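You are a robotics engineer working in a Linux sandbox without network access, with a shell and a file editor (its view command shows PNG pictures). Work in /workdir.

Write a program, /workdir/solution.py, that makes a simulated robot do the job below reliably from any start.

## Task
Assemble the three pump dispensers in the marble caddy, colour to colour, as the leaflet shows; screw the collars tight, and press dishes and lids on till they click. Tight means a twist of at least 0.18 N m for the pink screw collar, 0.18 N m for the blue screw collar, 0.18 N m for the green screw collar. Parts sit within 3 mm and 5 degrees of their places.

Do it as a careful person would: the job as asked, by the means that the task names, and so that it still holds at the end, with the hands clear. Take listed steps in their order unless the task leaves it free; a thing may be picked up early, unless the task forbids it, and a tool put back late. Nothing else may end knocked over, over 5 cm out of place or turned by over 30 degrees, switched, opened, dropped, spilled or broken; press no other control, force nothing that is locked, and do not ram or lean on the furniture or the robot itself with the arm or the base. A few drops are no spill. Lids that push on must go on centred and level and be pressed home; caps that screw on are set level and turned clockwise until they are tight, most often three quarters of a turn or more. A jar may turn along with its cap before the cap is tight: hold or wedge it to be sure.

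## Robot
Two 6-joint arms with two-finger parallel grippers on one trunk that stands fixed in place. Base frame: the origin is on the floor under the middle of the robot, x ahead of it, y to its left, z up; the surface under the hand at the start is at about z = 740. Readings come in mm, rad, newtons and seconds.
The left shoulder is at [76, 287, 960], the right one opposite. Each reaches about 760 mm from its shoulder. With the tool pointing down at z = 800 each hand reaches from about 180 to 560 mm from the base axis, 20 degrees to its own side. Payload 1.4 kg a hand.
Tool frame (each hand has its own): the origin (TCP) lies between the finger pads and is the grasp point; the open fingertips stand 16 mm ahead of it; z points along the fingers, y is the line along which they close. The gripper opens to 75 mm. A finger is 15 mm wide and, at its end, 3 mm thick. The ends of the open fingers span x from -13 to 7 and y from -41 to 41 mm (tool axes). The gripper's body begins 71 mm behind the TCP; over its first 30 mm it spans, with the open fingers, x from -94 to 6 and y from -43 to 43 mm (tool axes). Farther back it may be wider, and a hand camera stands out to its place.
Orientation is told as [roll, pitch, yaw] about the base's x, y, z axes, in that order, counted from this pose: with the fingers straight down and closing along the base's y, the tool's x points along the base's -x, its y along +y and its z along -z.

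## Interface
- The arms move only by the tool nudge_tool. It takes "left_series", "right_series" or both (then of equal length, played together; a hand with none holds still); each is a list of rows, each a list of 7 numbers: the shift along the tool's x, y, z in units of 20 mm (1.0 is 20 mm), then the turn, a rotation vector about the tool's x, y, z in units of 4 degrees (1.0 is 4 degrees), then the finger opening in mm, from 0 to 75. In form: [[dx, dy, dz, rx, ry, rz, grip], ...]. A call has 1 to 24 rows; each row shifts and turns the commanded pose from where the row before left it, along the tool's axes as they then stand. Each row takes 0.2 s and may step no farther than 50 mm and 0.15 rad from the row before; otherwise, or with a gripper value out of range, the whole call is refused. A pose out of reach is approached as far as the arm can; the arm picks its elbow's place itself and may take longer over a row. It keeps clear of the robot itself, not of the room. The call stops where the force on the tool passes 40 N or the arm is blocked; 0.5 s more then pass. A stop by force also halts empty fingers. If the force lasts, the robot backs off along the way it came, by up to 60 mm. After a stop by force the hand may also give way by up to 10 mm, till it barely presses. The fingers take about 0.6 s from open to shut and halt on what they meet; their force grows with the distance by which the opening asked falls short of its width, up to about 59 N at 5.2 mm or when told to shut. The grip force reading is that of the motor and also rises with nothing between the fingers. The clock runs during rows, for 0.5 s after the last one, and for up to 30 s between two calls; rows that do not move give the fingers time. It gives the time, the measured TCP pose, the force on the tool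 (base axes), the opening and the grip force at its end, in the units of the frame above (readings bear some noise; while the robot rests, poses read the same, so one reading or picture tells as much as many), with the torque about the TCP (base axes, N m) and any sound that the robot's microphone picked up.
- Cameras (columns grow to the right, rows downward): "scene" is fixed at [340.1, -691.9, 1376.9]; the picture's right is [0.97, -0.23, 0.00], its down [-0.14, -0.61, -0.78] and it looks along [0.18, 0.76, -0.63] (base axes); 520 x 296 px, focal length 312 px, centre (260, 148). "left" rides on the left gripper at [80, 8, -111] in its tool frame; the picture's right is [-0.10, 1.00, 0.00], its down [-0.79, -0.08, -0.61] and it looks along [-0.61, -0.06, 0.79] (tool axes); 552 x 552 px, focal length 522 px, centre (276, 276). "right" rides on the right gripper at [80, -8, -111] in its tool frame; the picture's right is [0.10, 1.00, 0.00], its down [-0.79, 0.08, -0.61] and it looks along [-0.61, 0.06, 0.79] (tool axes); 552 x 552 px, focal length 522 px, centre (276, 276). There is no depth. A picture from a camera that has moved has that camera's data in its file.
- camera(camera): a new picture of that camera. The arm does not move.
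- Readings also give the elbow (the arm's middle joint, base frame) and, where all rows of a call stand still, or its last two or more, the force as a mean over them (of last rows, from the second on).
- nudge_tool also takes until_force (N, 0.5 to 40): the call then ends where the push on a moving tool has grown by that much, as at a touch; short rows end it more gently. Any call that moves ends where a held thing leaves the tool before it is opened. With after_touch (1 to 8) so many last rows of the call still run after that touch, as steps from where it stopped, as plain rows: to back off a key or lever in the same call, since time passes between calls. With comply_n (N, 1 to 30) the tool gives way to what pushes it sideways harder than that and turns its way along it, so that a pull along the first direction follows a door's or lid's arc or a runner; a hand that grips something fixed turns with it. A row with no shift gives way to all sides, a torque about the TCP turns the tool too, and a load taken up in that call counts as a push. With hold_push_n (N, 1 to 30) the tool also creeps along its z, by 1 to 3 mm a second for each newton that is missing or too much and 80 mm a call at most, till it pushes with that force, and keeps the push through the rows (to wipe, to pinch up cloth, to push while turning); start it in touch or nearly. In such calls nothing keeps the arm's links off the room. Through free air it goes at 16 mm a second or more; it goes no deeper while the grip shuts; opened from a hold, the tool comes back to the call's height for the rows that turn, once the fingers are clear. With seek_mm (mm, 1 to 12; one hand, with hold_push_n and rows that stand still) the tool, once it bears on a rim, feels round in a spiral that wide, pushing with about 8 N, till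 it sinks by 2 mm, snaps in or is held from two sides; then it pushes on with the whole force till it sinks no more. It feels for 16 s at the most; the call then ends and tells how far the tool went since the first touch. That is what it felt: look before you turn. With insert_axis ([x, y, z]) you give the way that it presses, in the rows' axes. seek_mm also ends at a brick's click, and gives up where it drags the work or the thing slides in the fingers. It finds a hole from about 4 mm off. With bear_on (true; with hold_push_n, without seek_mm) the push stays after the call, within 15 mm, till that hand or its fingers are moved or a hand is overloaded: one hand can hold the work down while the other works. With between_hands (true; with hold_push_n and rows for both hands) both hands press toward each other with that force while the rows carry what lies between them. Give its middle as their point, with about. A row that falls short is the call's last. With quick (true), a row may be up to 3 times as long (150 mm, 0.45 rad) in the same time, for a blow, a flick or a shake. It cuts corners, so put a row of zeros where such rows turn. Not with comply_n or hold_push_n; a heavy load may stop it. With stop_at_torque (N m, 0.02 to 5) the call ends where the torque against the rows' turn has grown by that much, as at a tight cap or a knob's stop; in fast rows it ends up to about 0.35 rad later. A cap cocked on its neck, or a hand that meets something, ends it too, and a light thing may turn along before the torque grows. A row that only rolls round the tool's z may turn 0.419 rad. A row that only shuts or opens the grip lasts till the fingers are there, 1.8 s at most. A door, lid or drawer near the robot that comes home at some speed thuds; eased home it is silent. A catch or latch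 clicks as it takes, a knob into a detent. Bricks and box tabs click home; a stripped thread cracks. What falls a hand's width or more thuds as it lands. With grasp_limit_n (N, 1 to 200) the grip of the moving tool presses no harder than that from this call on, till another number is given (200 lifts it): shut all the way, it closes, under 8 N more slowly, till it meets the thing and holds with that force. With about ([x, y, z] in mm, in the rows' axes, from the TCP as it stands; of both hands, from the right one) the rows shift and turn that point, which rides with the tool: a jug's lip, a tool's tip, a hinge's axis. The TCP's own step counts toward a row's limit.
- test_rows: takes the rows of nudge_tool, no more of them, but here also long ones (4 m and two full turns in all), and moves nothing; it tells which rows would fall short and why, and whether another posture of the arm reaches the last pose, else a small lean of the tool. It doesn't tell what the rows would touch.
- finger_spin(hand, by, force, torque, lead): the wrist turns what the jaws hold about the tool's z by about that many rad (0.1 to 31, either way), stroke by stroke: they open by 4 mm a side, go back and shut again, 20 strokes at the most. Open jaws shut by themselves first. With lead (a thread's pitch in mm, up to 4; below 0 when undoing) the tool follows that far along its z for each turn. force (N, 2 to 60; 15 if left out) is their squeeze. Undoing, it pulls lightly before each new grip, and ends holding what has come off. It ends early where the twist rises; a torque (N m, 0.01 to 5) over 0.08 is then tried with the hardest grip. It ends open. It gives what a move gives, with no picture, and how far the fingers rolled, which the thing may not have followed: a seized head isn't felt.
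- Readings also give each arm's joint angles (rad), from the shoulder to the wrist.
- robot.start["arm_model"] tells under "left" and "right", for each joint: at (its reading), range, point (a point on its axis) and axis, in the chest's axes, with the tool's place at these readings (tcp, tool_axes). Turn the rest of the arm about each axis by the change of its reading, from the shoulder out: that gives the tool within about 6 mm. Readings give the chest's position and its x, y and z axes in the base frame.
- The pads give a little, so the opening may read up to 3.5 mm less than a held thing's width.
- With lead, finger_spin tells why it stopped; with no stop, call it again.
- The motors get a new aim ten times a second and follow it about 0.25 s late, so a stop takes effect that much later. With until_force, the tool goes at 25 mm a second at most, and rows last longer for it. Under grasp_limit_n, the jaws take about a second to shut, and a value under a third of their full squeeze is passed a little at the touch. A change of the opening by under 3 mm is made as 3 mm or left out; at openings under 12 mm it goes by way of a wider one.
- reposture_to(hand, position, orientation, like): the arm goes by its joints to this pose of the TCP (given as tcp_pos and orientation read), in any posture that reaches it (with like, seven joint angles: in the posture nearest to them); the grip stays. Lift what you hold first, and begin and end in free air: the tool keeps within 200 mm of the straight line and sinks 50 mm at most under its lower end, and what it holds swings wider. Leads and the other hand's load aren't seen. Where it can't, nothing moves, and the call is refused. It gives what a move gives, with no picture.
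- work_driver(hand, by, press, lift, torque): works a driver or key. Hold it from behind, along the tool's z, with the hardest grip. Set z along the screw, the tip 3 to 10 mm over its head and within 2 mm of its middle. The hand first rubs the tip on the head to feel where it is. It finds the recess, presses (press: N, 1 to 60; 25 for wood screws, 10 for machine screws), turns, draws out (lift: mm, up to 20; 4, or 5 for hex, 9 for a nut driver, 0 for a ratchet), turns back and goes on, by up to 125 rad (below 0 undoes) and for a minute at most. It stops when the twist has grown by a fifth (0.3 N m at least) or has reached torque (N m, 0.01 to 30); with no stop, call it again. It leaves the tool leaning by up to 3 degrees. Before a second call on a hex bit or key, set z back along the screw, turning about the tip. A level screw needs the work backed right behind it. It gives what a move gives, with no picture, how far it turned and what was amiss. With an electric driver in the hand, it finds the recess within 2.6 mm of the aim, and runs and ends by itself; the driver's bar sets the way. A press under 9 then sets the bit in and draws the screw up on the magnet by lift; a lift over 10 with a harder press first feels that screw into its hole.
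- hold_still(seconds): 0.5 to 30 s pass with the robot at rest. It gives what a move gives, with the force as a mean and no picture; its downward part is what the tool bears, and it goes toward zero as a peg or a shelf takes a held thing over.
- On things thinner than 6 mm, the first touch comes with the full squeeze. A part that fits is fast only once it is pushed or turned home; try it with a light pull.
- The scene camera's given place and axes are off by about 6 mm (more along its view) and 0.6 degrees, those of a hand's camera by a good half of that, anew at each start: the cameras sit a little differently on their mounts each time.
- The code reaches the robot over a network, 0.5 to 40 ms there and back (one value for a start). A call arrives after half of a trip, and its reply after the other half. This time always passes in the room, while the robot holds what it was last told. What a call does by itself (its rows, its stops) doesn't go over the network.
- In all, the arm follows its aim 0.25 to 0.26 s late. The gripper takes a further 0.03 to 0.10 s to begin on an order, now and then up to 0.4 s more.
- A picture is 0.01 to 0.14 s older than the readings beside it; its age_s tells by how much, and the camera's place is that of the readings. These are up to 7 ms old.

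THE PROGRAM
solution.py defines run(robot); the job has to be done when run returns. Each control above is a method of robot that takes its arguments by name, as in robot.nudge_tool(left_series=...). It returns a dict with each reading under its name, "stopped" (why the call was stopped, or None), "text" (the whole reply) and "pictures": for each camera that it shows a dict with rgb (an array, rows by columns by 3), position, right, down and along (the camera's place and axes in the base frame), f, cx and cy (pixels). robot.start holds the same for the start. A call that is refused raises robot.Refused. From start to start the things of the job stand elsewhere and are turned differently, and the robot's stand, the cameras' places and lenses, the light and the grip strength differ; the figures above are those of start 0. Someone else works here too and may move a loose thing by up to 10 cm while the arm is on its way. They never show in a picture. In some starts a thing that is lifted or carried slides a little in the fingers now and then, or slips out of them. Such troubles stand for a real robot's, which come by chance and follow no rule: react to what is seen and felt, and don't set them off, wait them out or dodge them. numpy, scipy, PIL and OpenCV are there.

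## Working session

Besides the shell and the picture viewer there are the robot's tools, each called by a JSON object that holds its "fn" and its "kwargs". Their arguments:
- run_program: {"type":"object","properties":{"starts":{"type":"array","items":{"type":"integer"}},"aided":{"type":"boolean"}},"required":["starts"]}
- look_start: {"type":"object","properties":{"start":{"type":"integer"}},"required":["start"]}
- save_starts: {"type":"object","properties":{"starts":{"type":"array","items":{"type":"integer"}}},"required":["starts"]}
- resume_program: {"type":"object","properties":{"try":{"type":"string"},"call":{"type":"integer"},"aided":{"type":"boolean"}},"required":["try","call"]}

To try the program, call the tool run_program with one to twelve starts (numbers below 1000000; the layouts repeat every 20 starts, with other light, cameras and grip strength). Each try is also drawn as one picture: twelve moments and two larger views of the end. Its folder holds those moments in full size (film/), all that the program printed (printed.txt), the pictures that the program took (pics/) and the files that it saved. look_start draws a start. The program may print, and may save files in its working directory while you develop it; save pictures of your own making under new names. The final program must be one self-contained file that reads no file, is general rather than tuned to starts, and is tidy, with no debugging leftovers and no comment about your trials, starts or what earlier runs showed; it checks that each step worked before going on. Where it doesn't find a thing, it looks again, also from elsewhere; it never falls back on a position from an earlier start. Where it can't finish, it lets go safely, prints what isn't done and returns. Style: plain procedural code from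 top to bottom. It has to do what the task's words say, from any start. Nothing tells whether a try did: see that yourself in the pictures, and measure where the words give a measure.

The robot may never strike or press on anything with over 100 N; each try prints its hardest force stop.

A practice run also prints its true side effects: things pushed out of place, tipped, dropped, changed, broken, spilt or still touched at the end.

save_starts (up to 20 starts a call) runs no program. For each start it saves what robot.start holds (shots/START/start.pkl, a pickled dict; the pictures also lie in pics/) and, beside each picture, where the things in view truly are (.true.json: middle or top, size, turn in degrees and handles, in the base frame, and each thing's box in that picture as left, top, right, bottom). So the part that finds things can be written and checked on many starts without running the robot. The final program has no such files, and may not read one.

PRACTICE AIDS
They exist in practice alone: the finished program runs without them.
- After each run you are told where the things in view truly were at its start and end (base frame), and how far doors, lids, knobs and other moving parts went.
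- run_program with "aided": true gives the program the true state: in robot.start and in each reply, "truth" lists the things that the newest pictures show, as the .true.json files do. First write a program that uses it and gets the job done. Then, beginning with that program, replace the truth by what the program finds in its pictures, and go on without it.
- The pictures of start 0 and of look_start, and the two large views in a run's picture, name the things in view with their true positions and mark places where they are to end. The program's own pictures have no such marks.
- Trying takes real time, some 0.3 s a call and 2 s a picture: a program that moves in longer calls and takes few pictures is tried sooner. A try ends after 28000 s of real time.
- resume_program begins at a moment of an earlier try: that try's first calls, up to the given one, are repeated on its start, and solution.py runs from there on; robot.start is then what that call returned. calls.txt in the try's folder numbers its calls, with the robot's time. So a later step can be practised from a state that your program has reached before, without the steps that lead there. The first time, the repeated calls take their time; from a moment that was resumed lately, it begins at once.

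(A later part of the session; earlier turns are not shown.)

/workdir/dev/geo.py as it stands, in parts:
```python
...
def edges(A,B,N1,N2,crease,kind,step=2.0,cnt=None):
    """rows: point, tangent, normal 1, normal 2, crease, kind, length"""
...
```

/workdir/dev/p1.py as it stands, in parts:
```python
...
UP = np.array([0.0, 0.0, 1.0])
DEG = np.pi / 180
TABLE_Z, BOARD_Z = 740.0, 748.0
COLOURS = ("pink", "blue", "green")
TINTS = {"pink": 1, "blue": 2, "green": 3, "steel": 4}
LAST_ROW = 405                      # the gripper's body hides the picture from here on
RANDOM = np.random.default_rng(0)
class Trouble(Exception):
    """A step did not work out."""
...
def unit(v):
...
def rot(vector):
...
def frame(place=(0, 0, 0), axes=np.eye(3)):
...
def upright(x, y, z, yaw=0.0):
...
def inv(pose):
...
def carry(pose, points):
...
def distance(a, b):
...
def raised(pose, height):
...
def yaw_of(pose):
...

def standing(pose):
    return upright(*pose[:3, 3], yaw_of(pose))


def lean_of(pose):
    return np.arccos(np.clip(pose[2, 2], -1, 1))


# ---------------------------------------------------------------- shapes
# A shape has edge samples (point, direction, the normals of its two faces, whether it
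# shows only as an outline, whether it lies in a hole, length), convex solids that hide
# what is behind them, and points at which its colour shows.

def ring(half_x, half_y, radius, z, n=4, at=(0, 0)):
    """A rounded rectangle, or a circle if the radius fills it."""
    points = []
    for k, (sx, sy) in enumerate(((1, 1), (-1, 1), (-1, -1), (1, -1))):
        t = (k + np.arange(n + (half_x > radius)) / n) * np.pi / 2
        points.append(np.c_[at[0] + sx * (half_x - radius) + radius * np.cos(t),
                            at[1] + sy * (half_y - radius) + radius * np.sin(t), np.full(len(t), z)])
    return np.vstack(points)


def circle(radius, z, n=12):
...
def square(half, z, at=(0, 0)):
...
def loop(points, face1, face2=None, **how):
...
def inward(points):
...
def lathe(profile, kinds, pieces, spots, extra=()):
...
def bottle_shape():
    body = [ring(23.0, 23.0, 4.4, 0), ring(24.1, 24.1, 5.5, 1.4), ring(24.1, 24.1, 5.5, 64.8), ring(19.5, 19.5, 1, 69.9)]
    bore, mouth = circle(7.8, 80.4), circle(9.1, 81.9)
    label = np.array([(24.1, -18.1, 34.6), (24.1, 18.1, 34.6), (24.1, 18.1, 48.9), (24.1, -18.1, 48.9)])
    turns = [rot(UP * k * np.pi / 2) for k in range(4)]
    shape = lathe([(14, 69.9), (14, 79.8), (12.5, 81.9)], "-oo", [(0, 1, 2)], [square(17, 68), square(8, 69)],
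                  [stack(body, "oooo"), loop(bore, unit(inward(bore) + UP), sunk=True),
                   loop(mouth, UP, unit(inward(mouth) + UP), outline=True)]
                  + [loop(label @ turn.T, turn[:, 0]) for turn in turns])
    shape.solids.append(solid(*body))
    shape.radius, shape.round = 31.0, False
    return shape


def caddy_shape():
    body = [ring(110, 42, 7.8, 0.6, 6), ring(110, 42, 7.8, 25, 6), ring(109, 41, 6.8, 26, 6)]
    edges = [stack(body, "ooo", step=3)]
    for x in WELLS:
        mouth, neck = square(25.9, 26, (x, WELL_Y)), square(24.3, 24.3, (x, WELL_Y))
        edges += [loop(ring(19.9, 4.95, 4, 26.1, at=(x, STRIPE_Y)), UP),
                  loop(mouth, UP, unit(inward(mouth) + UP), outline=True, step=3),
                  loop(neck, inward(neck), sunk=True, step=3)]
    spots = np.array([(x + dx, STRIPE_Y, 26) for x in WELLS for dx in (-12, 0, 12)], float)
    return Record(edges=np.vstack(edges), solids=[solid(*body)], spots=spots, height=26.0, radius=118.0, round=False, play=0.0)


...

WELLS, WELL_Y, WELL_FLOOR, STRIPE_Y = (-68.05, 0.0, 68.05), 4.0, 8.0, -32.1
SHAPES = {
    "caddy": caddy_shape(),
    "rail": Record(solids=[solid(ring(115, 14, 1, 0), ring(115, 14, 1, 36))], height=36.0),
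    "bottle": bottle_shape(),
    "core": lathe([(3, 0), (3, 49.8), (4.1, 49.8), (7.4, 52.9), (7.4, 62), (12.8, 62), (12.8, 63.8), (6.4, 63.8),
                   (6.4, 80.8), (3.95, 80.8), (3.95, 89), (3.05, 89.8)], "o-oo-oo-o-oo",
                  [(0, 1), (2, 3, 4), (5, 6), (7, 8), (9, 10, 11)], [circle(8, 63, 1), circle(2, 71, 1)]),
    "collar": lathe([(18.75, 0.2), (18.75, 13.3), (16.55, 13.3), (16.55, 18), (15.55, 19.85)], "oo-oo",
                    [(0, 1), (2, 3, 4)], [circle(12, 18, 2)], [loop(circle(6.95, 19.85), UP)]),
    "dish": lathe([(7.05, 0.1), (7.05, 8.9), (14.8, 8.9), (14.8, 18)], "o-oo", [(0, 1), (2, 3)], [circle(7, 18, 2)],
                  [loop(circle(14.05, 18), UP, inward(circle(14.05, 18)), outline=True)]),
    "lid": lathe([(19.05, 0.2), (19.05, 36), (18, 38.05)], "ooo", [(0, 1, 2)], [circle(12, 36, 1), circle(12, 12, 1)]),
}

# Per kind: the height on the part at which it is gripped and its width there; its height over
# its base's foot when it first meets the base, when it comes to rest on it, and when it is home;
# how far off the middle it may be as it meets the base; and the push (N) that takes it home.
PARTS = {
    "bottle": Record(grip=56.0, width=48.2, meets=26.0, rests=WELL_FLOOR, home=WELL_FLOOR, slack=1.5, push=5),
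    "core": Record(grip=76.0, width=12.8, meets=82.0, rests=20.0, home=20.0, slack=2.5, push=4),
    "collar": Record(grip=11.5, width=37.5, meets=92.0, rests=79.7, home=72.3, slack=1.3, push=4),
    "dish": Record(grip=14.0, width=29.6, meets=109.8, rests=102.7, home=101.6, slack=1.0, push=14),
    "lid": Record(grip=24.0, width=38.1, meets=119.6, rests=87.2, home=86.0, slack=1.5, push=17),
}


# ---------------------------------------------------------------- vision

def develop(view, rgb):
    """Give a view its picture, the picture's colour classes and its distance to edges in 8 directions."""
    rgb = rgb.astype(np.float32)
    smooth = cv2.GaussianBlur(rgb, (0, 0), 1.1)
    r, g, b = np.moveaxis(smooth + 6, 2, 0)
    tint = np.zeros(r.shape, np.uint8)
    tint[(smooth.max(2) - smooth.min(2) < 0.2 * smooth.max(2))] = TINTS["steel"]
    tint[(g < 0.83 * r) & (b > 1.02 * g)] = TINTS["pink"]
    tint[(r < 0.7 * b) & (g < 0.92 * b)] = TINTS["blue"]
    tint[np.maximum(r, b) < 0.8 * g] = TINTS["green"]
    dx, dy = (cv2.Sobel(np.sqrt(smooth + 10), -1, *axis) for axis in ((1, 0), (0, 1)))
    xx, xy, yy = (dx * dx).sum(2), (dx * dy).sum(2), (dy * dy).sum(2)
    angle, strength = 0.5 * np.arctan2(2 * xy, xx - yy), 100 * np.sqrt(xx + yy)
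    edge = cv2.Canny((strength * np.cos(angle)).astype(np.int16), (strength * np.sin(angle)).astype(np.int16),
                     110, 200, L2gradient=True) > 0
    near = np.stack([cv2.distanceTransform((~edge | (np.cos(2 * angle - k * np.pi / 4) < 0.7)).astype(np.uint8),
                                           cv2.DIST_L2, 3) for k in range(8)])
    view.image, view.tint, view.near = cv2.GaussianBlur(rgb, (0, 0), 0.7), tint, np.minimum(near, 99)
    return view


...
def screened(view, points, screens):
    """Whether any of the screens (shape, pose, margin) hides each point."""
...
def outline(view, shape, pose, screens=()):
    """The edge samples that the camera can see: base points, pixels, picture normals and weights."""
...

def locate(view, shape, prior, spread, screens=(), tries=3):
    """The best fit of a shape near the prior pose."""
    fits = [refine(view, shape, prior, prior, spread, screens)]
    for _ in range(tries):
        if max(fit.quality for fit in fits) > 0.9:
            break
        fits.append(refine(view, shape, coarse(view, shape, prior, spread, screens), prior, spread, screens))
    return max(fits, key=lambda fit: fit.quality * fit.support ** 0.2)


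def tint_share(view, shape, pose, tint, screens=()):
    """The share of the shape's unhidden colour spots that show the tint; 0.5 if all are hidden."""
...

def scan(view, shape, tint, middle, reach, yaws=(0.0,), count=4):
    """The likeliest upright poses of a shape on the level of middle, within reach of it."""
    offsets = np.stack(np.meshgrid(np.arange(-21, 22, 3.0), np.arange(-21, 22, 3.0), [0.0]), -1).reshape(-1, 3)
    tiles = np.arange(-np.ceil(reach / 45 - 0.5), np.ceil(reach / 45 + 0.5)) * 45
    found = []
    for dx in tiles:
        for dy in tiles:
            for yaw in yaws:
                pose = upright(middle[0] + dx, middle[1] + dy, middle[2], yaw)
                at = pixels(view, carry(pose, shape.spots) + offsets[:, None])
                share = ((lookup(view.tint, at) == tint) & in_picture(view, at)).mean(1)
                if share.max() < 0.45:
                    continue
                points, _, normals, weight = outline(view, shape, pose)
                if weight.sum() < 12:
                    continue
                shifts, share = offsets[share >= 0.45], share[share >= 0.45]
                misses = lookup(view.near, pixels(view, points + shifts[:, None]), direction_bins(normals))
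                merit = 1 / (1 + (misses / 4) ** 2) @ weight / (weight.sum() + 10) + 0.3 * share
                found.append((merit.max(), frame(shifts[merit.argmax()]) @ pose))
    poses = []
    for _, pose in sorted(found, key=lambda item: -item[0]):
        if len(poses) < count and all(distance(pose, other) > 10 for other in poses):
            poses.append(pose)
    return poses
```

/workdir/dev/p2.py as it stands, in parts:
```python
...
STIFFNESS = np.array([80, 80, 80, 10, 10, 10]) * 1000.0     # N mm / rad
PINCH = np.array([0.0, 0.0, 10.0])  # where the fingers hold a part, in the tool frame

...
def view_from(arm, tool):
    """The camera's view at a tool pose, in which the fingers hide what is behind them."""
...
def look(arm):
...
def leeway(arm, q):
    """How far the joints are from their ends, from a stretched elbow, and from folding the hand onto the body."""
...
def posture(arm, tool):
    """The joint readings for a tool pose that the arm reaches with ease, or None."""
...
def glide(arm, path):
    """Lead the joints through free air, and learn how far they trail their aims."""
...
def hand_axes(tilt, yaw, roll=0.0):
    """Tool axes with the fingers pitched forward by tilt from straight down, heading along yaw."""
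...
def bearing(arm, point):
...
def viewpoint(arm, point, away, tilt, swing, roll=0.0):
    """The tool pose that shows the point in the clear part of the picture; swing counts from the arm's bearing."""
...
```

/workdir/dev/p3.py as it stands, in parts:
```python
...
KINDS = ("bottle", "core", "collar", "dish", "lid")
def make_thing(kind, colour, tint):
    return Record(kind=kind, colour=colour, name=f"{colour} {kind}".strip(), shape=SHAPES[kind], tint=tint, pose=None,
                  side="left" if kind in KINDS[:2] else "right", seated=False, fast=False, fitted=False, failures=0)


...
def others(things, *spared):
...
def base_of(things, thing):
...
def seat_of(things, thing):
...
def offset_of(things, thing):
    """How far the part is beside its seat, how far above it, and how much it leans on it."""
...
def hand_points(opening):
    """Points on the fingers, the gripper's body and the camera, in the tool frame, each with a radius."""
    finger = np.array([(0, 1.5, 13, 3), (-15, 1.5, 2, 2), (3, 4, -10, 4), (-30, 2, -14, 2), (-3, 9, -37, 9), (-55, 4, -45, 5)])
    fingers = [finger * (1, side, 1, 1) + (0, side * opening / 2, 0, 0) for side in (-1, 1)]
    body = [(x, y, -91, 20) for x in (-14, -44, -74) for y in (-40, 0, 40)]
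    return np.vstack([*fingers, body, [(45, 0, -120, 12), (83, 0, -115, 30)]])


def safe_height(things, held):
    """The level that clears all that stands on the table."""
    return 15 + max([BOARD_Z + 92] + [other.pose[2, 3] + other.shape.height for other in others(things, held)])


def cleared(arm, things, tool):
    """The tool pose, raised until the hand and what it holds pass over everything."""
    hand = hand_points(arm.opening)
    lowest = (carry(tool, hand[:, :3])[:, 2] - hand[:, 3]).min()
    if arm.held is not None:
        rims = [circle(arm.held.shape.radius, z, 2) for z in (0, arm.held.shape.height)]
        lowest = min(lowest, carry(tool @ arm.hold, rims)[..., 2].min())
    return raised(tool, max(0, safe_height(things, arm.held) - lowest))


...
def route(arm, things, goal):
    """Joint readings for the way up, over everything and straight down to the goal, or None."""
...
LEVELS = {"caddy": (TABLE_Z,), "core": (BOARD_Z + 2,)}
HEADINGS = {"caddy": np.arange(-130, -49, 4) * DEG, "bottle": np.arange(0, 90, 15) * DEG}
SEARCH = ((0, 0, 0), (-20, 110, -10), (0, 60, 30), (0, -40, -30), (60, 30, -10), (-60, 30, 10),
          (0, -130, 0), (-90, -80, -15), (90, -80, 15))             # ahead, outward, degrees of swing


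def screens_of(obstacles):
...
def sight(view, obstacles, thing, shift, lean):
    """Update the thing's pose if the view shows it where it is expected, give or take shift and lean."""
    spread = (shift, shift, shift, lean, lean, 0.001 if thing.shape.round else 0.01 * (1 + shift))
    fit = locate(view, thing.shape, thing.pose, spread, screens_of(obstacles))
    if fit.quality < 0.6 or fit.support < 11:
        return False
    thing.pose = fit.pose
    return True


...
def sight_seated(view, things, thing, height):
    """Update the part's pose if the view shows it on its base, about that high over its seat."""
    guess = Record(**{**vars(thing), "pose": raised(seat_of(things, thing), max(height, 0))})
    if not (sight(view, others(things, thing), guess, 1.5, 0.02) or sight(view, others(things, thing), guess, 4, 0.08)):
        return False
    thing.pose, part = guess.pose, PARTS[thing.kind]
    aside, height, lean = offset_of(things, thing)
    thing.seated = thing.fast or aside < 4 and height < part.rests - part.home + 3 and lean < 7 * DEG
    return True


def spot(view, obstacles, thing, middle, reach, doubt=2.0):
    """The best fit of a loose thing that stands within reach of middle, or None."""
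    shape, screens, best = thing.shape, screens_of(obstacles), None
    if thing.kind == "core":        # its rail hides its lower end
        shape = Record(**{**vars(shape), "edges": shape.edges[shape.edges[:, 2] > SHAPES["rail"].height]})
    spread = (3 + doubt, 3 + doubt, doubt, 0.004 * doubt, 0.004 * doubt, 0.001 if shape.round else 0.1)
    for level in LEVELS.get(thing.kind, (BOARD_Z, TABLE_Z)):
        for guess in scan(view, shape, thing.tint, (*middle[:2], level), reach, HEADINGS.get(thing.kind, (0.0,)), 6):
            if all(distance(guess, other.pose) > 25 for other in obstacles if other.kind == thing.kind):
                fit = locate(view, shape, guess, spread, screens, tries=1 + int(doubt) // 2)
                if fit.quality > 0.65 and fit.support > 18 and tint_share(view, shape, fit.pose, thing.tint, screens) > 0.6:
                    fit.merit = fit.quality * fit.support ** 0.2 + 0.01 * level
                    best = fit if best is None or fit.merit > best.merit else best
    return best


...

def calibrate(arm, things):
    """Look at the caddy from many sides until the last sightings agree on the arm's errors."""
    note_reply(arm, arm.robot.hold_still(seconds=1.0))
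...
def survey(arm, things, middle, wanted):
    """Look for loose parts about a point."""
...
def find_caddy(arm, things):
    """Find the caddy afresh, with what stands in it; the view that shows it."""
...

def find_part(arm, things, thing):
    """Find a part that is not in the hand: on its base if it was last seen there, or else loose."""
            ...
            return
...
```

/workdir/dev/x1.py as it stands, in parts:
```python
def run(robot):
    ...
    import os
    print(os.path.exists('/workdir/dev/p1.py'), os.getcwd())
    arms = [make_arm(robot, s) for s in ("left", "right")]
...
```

View /tmp/a.png

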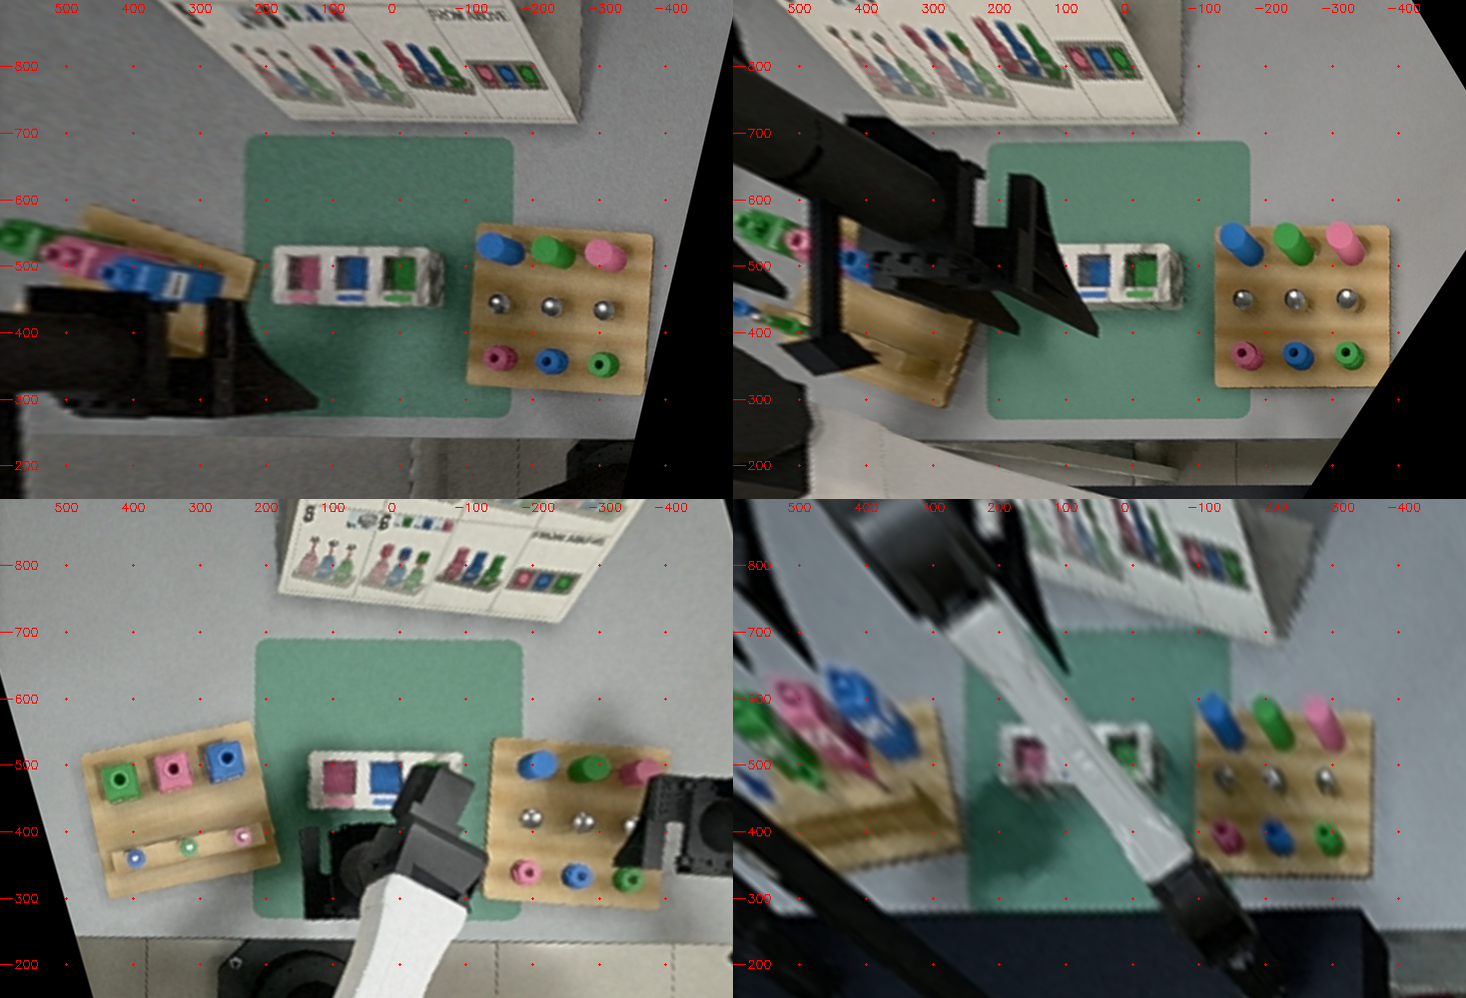

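```bash
cd /workdir
mkdir -p dev/old/v4; cp dev/p[0-9].py dev/old/v4/; ./py - <<'E'
def sub(s,a,b):
    assert s.count(a)==1,(s.count(a),a)
    return s.replace(a,b)
# ---------------- p1
s=open('dev/p1.py').read()
s=sub(s,'''TABLE_Z, BOARD_Z = 740.0, 748.0
''','''TABLE_Z, BOARD_Z = 740.0, 748.0
FAR_X = 675.0                       # the leaflet stands beyond this
''')
s=sub(s,'''def standing(pose):
    return upright(*pose[:3, 3], yaw_of(pose))


def lean_of(pose):
    return np.arccos(np.clip(pose[2, 2], -1, 1))
''','''def lean_of(pose):
    return np.arccos(np.clip(pose[2, 2], -1, 1))


def pitch_of(pose, yaw):
    """How far the pose leans toward a heading."""
    ahead, _, up = pose[:3, 2] @ rot(UP * yaw)
    return np.arctan2(ahead, up)


def standing(pose):
    """The pose without its lean, if that is slight."""
    return upright(*pose[:3, 3], yaw_of(pose)) if lean_of(pose) < 6 * DEG else pose


def wrapped(angle, period=2 * np.pi):
    return (angle + period / 2) % period - period / 2
''')
s=sub(s,'''WELLS, WELL_Y, WELL_FLOOR''','''def middle_of(shape, pose):
    return carry(pose, UP * shape.height / 2)


def lowest(shape, pose):
    return carry(pose, shape.edges[:, :3])[:, 2].min()


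def resting(shape, pitch, yaw):
    """The pose in which a shape rests over the origin with its top pitched over toward yaw."""
    pose = frame(axes=rot(UP * yaw) @ rot((0, pitch, 0)))
    return frame((*-middle_of(shape, pose)[:2], -lowest(shape, pose))) @ pose


def mouth(radius, z, face):
    """The edge of a round hole in an end face."""
    return loop(circle(radius, z), face)


WELLS, WELL_Y, WELL_FLOOR''')
s=sub(s,'''(16.55, 18), (15.55, 19.85)], "oo-oo",
                    [(0, 1), (2, 3, 4)], [circle(12, 18, 2)], [loop(circle(6.95, 19.85), UP)]),''','''(16.55, 18), (15.55, 19.85)], "co-oo",
                    [(0, 1), (2, 3, 4)], [circle(12, 18, 2)], [mouth(6.95, 19.85, UP), mouth(15, 0.2, -UP)]),''')
s=sub(s,'''(14.8, 18)], "o-oo",''','''(14.8, 18)], "c-co",''')
s=sub(s,'''    "lid": lathe([(19.05, 0.2), (19.05, 36), (18, 38.05)], "ooo", [(0, 1, 2)], [circle(12, 36, 1), circle(12, 12, 1)]),''',
'''    "lid": lathe([(19.05, 0.2), (19.05, 36), (18, 38.05)], "coo", [(0, 1, 2)], [circle(12, 36, 1), circle(12, 12, 1)],
                 [mouth(17, 0.2, -UP)]),''')
s=s.replace('''    bore, mouth = circle(7.8, 80.4), circle(9.1, 81.9)''','''    bore, lip = circle(7.8, 80.4), circle(9.1, 81.9)''').replace('''                   loop(mouth, UP, unit(inward(mouth) + UP), outline=True)]''','''                   loop(lip, UP, unit(inward(lip) + UP), outline=True)]''')
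s=s.replace('''        mouth, neck = square(25.9''','''        lip, neck = square(25.9''').replace('''loop(mouth, UP, unit(inward(mouth) + UP), outline=True, step=3)''','''loop(lip, UP, unit(inward(lip) + UP), outline=True, step=3)''')
i=s.index("# Per kind: the height"); j=s.index("# ---------------------------------------------------------------- vision")
s=s[:i]+'''# Per kind: the height on the part at which it is gripped and its width there; its height over
# its base's foot when it first meets the base, when it comes to rest on it, and when it is home;
# how far off the middle it may be as it meets the base; the push (N) that takes it home; and
# the pitches (degrees from upright) at which it can lie on the table.
PARTS = {
    "bottle": Record(grip=55.0, width=48.2, meets=26.0, rests=WELL_FLOOR, home=WELL_FLOOR, slack=1.5, push=5, lies=(0, 90)),
    "core": Record(grip=79.0, width=12.8, meets=82.0, rests=20.0, home=20.0, slack=2.5, push=4, lies=(81, 109)),
    "collar": Record(grip=14.5, width=37.5, meets=92.0, rests=79.7, home=72.3, slack=1.3, push=4, lies=(0, 90, 180)),
    "dish": Record(grip=15.0, width=29.6, meets=109.8, rests=102.7, home=101.6, slack=1.0, push=14, lies=(0, 49, 90, 180)),
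    "lid": Record(grip=22.0, width=38.1, meets=119.6, rests=87.2, home=86.0, slack=1.5, push=17, lies=(0, 90, 180)),
}


'''+s[j:]
s=sub(s,"< 0.2 * smooth.max(2))] = TINTS[\"steel\"]","< 0.4 * smooth.max(2))] = TINTS[\"steel\"]")
s=sub(s,'''    return max(fits, key=lambda fit: fit.quality * fit.support ** 0.2)
''','''    return max(fits, key=merit_of)
''')
s=sub(s,'''def locate(view''','''def merit_of(fit):
    return fit.quality * fit.support ** 0.2


def locate(view''')
s=sub(s,'''def scan(view, shape, tint, middle, reach, yaws=(0.0,), count=4):
    """The likeliest upright poses of a shape on the level of middle, within reach of it."""''','''def scan(view, shape, tint, middle, reach, rests, count):
    """The likeliest poses of a shape that rests in one of these ways on the level of middle, within reach of it."""''')
s=sub(s,'''            for yaw in yaws:
                pose = upright(middle[0] + dx, middle[1] + dy, middle[2], yaw)
''','''            for rest in rests:
                pose = frame(np.add(middle, (dx, dy, 0))) @ rest
''')
s=sub(s,'''    poses = []
    for _, pose in sorted(found, key=lambda item: -item[0]):
        if len(poses) < count and all(distance(pose, other) > 10 for other in poses):''','''    poses = []
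    for _, pose in sorted(found, key=lambda item: -item[0]):
        if len(poses) < count and all(distance(pose, other) > 10 or lean_of(inv(pose) @ other) > 0.6 for other in poses):''')
open('dev/p1.py','w').write(s)
# ---------------- p2
s=open('dev/p2.py').read()
s=sub(s,"PINCH = np.array([0.0, 0.0, 10.0])  # where","PINCH = np.array([-2.0, 0.0, 7.0])  # where")
open('dev/p2.py','w').write(s)
# ---------------- p3
s=open('dev/p3.py').read()
s=sub(s,'''seated=False, fast=False, fitted=False, failures=0)''','''seated=False, fast=False, fitted=False,
                  handled=False, failures=0)''')
i=s.index("    finger = np.array([(0, 1.5, 13"); j=s.index("def safe_height")
s=s[:i]+'''    finger = np.array([(0, 1.5, 13, 3), (-15, 1.5, 2, 2), (3, 4, -10, 4), (-30, 2, -14, 2), (-3, 9, -37, 9),
                       (-55, 4, -45, 5), (-88, 4, -68, 4), (-4, 18, -64, 11)])
    fingers = [finger * (1, side, 1, 1) + (0, side * opening / 2, 0, 0) for side in (-1, 1)]
    body = [(x, y, -91, 20) for x in (-14, -44, -74) for y in (-40, 0, 40)]
    return np.vstack([*fingers, body, [(25, 0, -122, 10), (55, 0, -121, 12), (86, -8, -119, 17), (86, 8, -119, 17)]])


'''+s[j:]
s=sub(s,'''[other.pose[2, 3] + other.shape.height for other in others(things, held)])''','''[middle_of(other.shape, other.pose)[2] + other.shape.height / 2
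                                       for other in others(things, held)])''')
s=sub(s,'''    lowest = (carry(tool, hand[:, :3])[:, 2] - hand[:, 3]).min()
    if arm.held is not None:
        rims = [circle(arm.held.shape.radius, z, 2) for z in (0, arm.held.shape.height)]
        lowest = min(lowest, carry(tool @ arm.hold, rims)[..., 2].min())
    return raised(tool, max(0, safe_height(things, arm.held) - lowest))''','''    level = (carry(tool, hand[:, :3])[:, 2] - hand[:, 3]).min()
    if arm.held is not None:
        level = min(level, lowest(arm.held.shape, tool @ arm.hold))
    return raised(tool, max(0, safe_height(things, arm.held) - level))''')
s=sub(s,'''SEARCH = ((0, 0, 0), (-20, 110, -10), (0, 60, 30), (0, -40, -30), (60, 30, -10), (-60, 30, 10),
          (0, -130, 0), (-90, -80, -15), (90, -80, 15))             # ahead, outward, degrees of swing
''','''# Where to look, as mm ahead and outward of a point and degrees of swing.
SEARCH = ((0, 0, 0), (-20, 110, -10), (0, 60, 30), (0, -40, -30), (60, 30, -10), (-60, 30, 10),
          (0, -130, 0), (-90, -80, -15), (90, -80, 15))
CLOSER = ((0, 0, -45), (0, 0, 0), (0, 0, 45))
''')
s=sub(s,'''    spread = (shift, shift, shift, lean, lean, 0.001 if thing.shape.round else 0.01 * (1 + shift))
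    fit = locate(view, thing.shape, thing.pose, spread, screens_of(obstacles))
    if fit.quality < 0.6 or''','''    spread = (shift, shift, shift, lean, lean, lean if thing.shape.round else max(lean, 0.01 * (1 + shift)))
    fit = locate(view, thing.shape, thing.pose, spread, screens_of(obstacles))
    if fit.quality < 0.55 or''')
s=sub(s,'''    if not (sight(view, others(things, thing), guess, 1.5, 0.02) or sight(view, others(things, thing), guess, 4, 0.08)):
        return False''','''    if not any(sight(view, others(things, thing), guess, *doubt) for doubt in ((1.5, 0.02), (4, 0.08), (6, 0.25))):
        return False''')
i=s.index("def spot("); j=s.index("def calibrate")
s=s[:i]+'''def borne_out(view, obstacles, thing, shape, guesses, spread):
    """The good fits of a loose thing's shape near these guesses, but for those on others of its kind; the best first."""
    screens = screens_of(obstacles)
    taken = [middle_of(other.shape, other.pose) for other in obstacles if other.kind == thing.kind]
    fits = [locate(view, shape, guess, spread, screens, tries=int(spread[0]) // 2) for guess in guesses
            if all(np.linalg.norm(middle_of(shape, guess) - place) > 20 for place in taken)]
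    return sorted((fit for fit in fits if fit.quality > 0.65 and fit.support > 18
                   and tint_share(view, shape, fit.pose, thing.tint, screens) > 0.6), key=merit_of, reverse=True)


def spot(view, obstacles, thing, middle, reach, doubt=2.0):
    """The pose of a loose thing that stands upright within reach of middle, or None."""
    shape, rests = thing.shape, [upright(0, 0, 0, yaw) for yaw in HEADINGS.get(thing.kind, (0.0,))]
    if thing.kind == "core":        # its rail hides its lower end
        shape = Record(**{**vars(shape), "edges": shape.edges[shape.edges[:, 2] > SHAPES["rail"].height]})
    guesses = [guess for level in LEVELS.get(thing.kind, (BOARD_Z, TABLE_Z))
               for guess in scan(view, shape, thing.tint, (*middle[:2], level), reach, rests, 6)]
    spread = (3 + doubt, 3 + doubt, doubt, 0.004 * doubt, 0.004 * doubt, 0.001 if shape.round else 0.1)
    return next(iter(borne_out(view, obstacles, thing, shape, guesses, spread)), None)


def views_around(arm, things, middle, stops=SEARCH, away=340):
    """Views of the table about a point, from one side after another."""
    for ahead, outward, swing in stops + RANDOM.normal(size=(len(stops), 3)) * 4:
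        point = np.array([middle[0] + ahead, middle[1] + arm.sign * outward, BOARD_Z + 20])
        goals = (cleared(arm, things, viewpoint(arm, point, away, tilt * DEG, swing * DEG)) for tilt in (12, 22, 32, 42))
        path = next(filter(None, (route(arm, things, goal) for goal in goals)), None)
        if path:
            glide(arm, path)
            yield look(arm), point


'''+s[j:]
i=s.index("def find_part(")
s=s[:i]+'''def examine(arm, things, thing, poses):
    """Which of these poses of a part, either way up, holds best in closer views from several sides; or None."""
    shape, screens = thing.shape, screens_of(others(things, thing))
    poses = poses + [pose @ frame(UP * shape.height, rot((0, np.pi, 0))) for pose in poses]
    merits, seen = np.zeros(len(poses)), np.zeros(len(poses))
    for view, _ in views_around(arm, things, middle_of(shape, poses[0]), CLOSER, 260):
        for k, pose in enumerate(poses):
            fit = locate(view, shape, pose, (5, 5, 5, 0.1, 0.1, 0.1), screens, tries=2)
            merits[k] += merit_of(fit)
            if fit.quality > 0.65:
                poses[k], seen[k] = fit.pose, seen[k] + 1
    return poses[merits.argmax()] if seen[merits.argmax()] else None


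def search(arm, things, thing, middle):
    """Look about a point for a part that may have fallen and may lie in any way."""
    shape, thing.pose = thing.shape, None
    yaws = {pitch: np.arange(0, 360, 15) if pitch % 180 else np.arange(0, 1 if shape.round else 90, 15)
            for pitch in PARTS[thing.kind].lies}
    rests = [resting(shape, pitch * DEG, yaw * DEG) for pitch in yaws for yaw in yaws[pitch]]
    for view, point in views_around(arm, things, middle):
        guesses = scan(view, shape, thing.tint, (*point[:2], BOARD_Z), 200, rests, 30)
        fits = borne_out(view, others(things), thing, shape, guesses, (6, 6, 8, 0.12, 0.12, 0.12))
        if fits:
            thing.pose = examine(arm, things, thing, [fit.pose for fit in fits if distance(fit.pose, fits[0].pose) < 60][:3])
        if thing.pose is not None:
            return


def find_part(arm, things, thing):
    """Find a part that is not in the hand: on its base if it was last seen there, or else loose."""
    middle = thing.last_place[:2, 3] if thing.pose is None else thing.pose[:2, 3]
    if thing.pose is not None and offset_of(things, thing)[0] < 30:
        part, height = PARTS[thing.kind], offset_of(things, thing)[1]
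        view = find_caddy(arm, things)
        if any(sight_seated(view, things, thing, level) for level in (height, part.rests - part.home, part.meets - part.home)):
            return
    thing.seated = thing.fast = False
    thing.pose, thing.last_place = None, upright(*middle, 0)
    if not thing.handled:
        survey(arm, things, middle, [thing])
    if thing.pose is None:
        search(arm, things, thing, middle)
'''
s=sub(s,'''                  handled=False, failures=0)''','''                  handled=False, failures=0, last_place=upright(440, 270 if kind in KINDS[:2] else -270, 0))''')
open('dev/p3.py','w').write(s)
E
cat > dev/p4.py <<'E'


# ---------------------------------------------------------------- planning
# A grasp's tilt is the angle of the fingers against the part's axis; its yaw is the hand's heading.

FITTING_TILTS = np.arange(15, 66, 5) * DEG
RELAY_TILTS = np.arange(-75, 236, 5) * DEG
TIPS = np.array([(6, 0, 15.7), (-5.3, 0, 15.6)])


def grasp_pose(thing, pose, tilt, yaw):
    """The tool pose that holds the part at pose, with the fingertips above its lowest point."""
    axes = hand_axes(tilt - pitch_of(pose, yaw), yaw)
    tool = frame(carry(pose, PARTS[thing.kind].grip * UP) - axes @ PINCH, axes)
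    return raised(tool, max(0, lowest(thing.shape, pose) + 2 - carry(tool, TIPS)[:, 2].min()))


def placing_tool(arm, place, yaw):
    """The tool pose, heading about along yaw, that puts the held part at a place."""
    wanted, given = rot(UP * yaw)[:, 1] @ place[:3, :3], arm.hold[1, :3]
    turn = np.arctan2(wanted[1], wanted[0]) - np.arctan2(given[1], given[0])
    turn = turn if arm.held.shape.round else turn - wrapped(turn, np.pi / 2)
    return place @ upright(0, 0, 0, turn) @ inv(arm.hold)


def room_of(obstacles, points):
    """How far, at least, each point is from the obstacles and the leaflet."""
    least = FAR_X - points[:, 0]
    for other in obstacles:
        local = carry(inv(other.pose), points)
        for planes in other.shape.solids:
            least = np.minimum(least, (local @ planes[:, :3].T + planes[:, 3]).max(1))
    return least


def stance_cost(arm, things, thing, pose, tools):
    """How cramped and stretched the arm is holding the part at pose, and how much of the part its camera misses."""
    base = base_of(things, thing) if distance(pose, seat_of(things, thing)) < 25 else None
    obstacles, hand = others(things, thing, base), hand_points(PARTS[thing.kind].width + 12)
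    axis, bottom = carry(pose, np.linspace(0.3, 1, 5)[:, None] * thing.shape.height * UP), lowest(thing.shape, pose)
    screens, cost = [(other.shape, other.pose, 8.0) for other in obstacles], 0.0
    for tool in tools:
        points = carry(tool, hand[:, :3])
        room = (np.minimum(room_of(obstacles, points), points[:, 2] - min(bottom, BOARD_Z) + 3) - hand[:, 3]).min()
        if room < 3:
            return np.inf
        cost = max(cost, 20 / min(room, 15) + 4 * screened(Record(pose=tool @ arm.mount, screens=[]), axis, screens).mean())
    spare = 1.0
    for tool in [raised(tools[0], max(safe_height(things, thing) - bottom, 45) + 5)] + tools:
        q = posture(arm, tool)
        if q is None or leeway(arm, q) < 0.07:
            return np.inf
        spare = min(spare, leeway(arm, q))
    return cost + 0.4 / spare + RANDOM.uniform(0, 0.7 * thing.failures)


def headings(arm, thing, pose):
    """The tool yaws at which the part at pose can be held."""
    middle = bearing(arm, pose[:3, 3])
    if np.sin(lean_of(pose)) > 0.35:
        return middle + wrapped(np.arctan2(pose[1, 2], pose[0, 2]) - middle + np.array([0, np.pi]))
    if thing.shape.round:
        return middle + np.arange(-90, 91, 15) * DEG
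    return middle + wrapped(yaw_of(pose) - middle, np.pi / 2) + np.array([-90, 0, 90]) * DEG


def stances(arm, things, thing, pose, tilt, swing=0.0):
    """The cost and the yaw of each way to hold the part at pose with this tilt and to swing about that yaw."""
    options = []
    for yaw in headings(arm, thing, pose):
        slant = wrapped(tilt - pitch_of(pose, yaw))
        if -46 * DEG < slant < 70 * DEG:
            tools = [grasp_pose(thing, pose, tilt, yaw + turn) for turn in ((0, -swing, swing) if swing else (0,))]
            awkward = 2 * abs(slant - 15 * DEG) + abs(yaw - bearing(arm, pose[:3, 3]))
            options.append((stance_cost(arm, things, thing, pose, tools) + awkward, yaw))
    return [option for option in options if option[0] < np.inf]


def turning_cost(thing, turn):
    """Bottles are to keep their fronts toward the robot."""
    return 0 if thing.shape.round else 3 * abs(turn)


def plan_grasp(arm, things, thing, start, end, swing, tilts):
    """The best tilt and yaws for taking the part from start to end, or with no start for working on it at end; or None."""
    best = None
    for tilt in tilts:
        if best is not None and tilt > best.tilt + 17 * DEG:
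            break
        pickings = [(0, 0)] if start is None else stances(arm, things, thing, start, tilt)
        for place_cost, place_yaw in stances(arm, things, thing, end, tilt, swing) if pickings else ():
            for pick_cost, pick_yaw in pickings:
                cost = pick_cost + place_cost + turning_cost(thing, place_yaw - pick_yaw)
                if best is None or cost < best.cost:
                    best = Record(side=arm.side, cost=cost, tilt=tilt, swing=swing, pick_yaw=pick_yaw, place_yaw=place_yaw)
    return best


def best_plan(arms, things, thing, start, end, swing=0.0, tilts=FITTING_TILTS):
    """The best grasp of either arm, the one that last dealt with the part being preferred; or None."""
    plans = filter(None, (plan_grasp(arm, things, thing, start, end, swing, tilts) for arm in arms.values()))
    return min(plans, key=lambda plan: plan.cost + 6 * (plan.side != thing.side), default=None)


def plan_relay(arms, things, thing):
    """A free place on the table and a plan for laying the part there: such that it can then be fitted, or else as it lies."""
    shape, lies = thing.shape, np.array(PARTS[thing.kind].lies) * DEG
    now = lies[np.abs(lies - lean_of(thing.pose)).argmin()]
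    pitches = [now] if thing.kind == "core" else [0, np.pi / 2]
    spots = [(x, y, TABLE_Z) for x in (370, 335) for y in (0, 60, -60, 120)]
    spots = [spot for spot in spots if room_of(others(things, thing), np.array([spot]) + 15 * UP)[0] > shape.height / 2 + 35]
    for fitting, pitch in [(True, pitch) for pitch in pitches] + [(False, now)]:
        for spot in spots:
            for yaw in np.arange(-135, 136, 45) * DEG if np.sin(pitch) > 0.1 else (0,):
                place = frame(spot) @ resting(shape, pitch, yaw)
                plan = best_plan(arms, things, thing, thing.pose, place, tilts=RELAY_TILTS)
                if plan and (not fitting or best_plan(arms, things, thing, place, seat_of(things, thing))):
                    return place, plan
    raise Trouble(f"there is no way to take the {thing.name} to its place")


def placing_yaw(arm, things, place):
    """The best yaw for putting the part, as it is held now, at a place; or None."""
    thing = arm.held
    cost, yaw = min((stance_cost(arm, things, thing, place, [placing_tool(arm, place, yaw)])
                     + abs(yaw - bearing(arm, place[:3, 3])) + turning_cost(thing, yaw - thing.origin_yaw), yaw)
                    for yaw in headings(arm, thing, place))
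    return yaw if cost < np.inf else None


def vantage(arm, things, tool):
    """A pose at a safe height near the tool pose from which the camera sees the base past the held part."""
    base, tool, options = base_of(things, arm.held), cleared(arm, things, tool), []
    screens = screens_of(others(things, base, arm.held))
    for back in range(0, 201, 40):
        for side in range(-80, 81, 40):
            pose = frame(rot(UP * yaw_of(tool)) @ (-back, side, 0)) @ tool
            seen = outline(view_from(arm, pose), base.shape, base.pose, screens + [(arm.held.shape, pose @ arm.hold, 3)])
            options.append((min(seen[3].sum(), 140) - 0.2 * np.hypot(back, side), pose))
    poses = [pose for _, pose in sorted(options, key=lambda option: -option[0])]
    return next((pose for pose in poses if route(arm, things, pose)), tool)
E
cat dev/t_plan.py
```

```text
from off import *
import json, time
P=prog(); D=P.DEG
def world(k, shift=(0,0,0)):
    S=pickle.load(open(f'/workdir/shots/{k}/start.pkl','rb'))
    arms={s:P.make_arm(P.Record(start=S),s) for s in ('right','left')}; things=P.make_things()
    T=json.load(open(f'/workdir/shots/{k}/pics/000_scene.true.json'))['things']; dishes=[]
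    for t in T:
        pose=P.upright(*t['centre'][:2],t['foot_top_z'][0],t['yaw']*D); w=t['name'].split()
        if 'caddy' in w: things['caddy'].pose=P.upright(483+shift[0],40+shift[1],740,(-90+shift[2])*D)
        elif 'dish' in w: dishes.append(pose)
        elif w[-1] in P.KINDS: things[w[-1],w[0]].pose=pose
    for c,p in zip(P.COLOURS,dishes): things['dish',c].pose=p
    u=-things['bottle','blue'].pose[:3,0]
    for kind,first,order in (('bottle','blue',('pink','green')),('core','pink',('green','blue'))):
        for i,c in enumerate(order): things[kind,c].pose=P.frame(u*75*(i+1))@things[kind,first].pose
    cores=np.array([things['core',c].pose[:2,3] for c in P.COLOURS]); al=np.linalg.svd(cores-cores.mean(0))[2][0]
    things['rail'].pose=P.upright(*cores.mean(0),748,np.arctan2(al[1],al[0]))
    return arms,things
def go(arm,things,goal,tag):
    r=P.route(arm,things,goal)
    if r is None: print('   NO ROUTE',tag); return
    lw=min(P.leeway(arm,q) for q in r[1:])
    if lw<0: print('   leeway',tag,round(lw,2))
    arm.q=r[-1]
def job(k,shift,verbose):
    arms,things=world(k,shift); out=[]
    rest=lambda a:P.frame((300,a.sign*330,985),P.hand_axes(15*D,0))
    for a in arms.values(): go(a,things,rest(a),'rest')
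    for kind in P.KINDS:
        for c in P.COLOURS[::-1] if kind in P.KINDS[:2] else P.COLOURS:
            t=things[kind,c]
            if t.pose is None: continue
            seat=P.seat_of(things,t); p=P.best_plan(arms,things,t,t.pose,seat); tag=''
            if p is None and kind!='core':
                try:
                    place,q=P.plan_relay(arms,things,t); t.pose=place; tag=f'RELAY{place[:2,3].astype(int).tolist()}'; p=P.best_plan(arms,things,t,t.pose,seat)
                except P.Trouble: pass
            if p is None: out.append(f'{t.name} NONE')
            else:
                if verbose or tag or p.tilt>45*D: out.append(f'{c[0]}{kind[:3]}{tag} {p.side[0]}{p.tilt/D:.0f},{p.pick_yaw/D:.0f},{p.place_yaw/D:.0f}({p.cost:.0f})')
                a=arms[p.side]; g=P.grasp_pose(t,t.pose,p.tilt,p.pick_yaw); go(a,things,P.raised(g,50),t.name+' pick')
                a.q=P.posture(a,P.raised(g,45)); a.held,a.hold,t.origin_yaw=t,P.inv(g)@t.pose,p.pick_yaw
                y=P.placing_yaw(a,things,seat)
                if y is None: print('  no yaw',t.name)
                else:
                    go(a,things,P.raised(P.placing_tool(a,seat,y),P.PARTS[kind].meets-P.PARTS[kind].home+26),t.name+' place')
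                a.held=None
            t.pose=seat; t.fitted=True
            if kind=='collar':
                p=P.best_plan(arms,things,t,None,seat,30*D) or P.best_plan(arms,things,t,None,seat,15*D)
                if p is None: out.append('screw NONE')
                elif verbose or p.swing<20*D: out.append(f'screw {p.side[0]}{p.tilt/D:.0f},{p.place_yaw/D:.0f}~{p.swing/D:.0f}({p.cost:.0f})')
            if kind!='bottle':
                b=P.base_of(things,t); b.shape,t.pose=P.joined(b.shape,t.shape,P.home_of(t)),None
    return out
if __name__=='__main__':
    if sys.argv[1]=='nom':
        for k in map(int,sys.argv[2:]):
            t=time.time(); print(k,' '.join(job(k,(0,0,0),True)),f'{time.time()-t:.0f}s',flush=True)
    else:
        for ang in map(int,sys.argv[2:]):
            sh=(100*np.cos(ang*D),100*np.sin(ang*D),0); t=time.time(); print(ang,' '.join(job(ang//15%20,sh,False)),f'{time.time()-t:.0f}s',flush=True)
```

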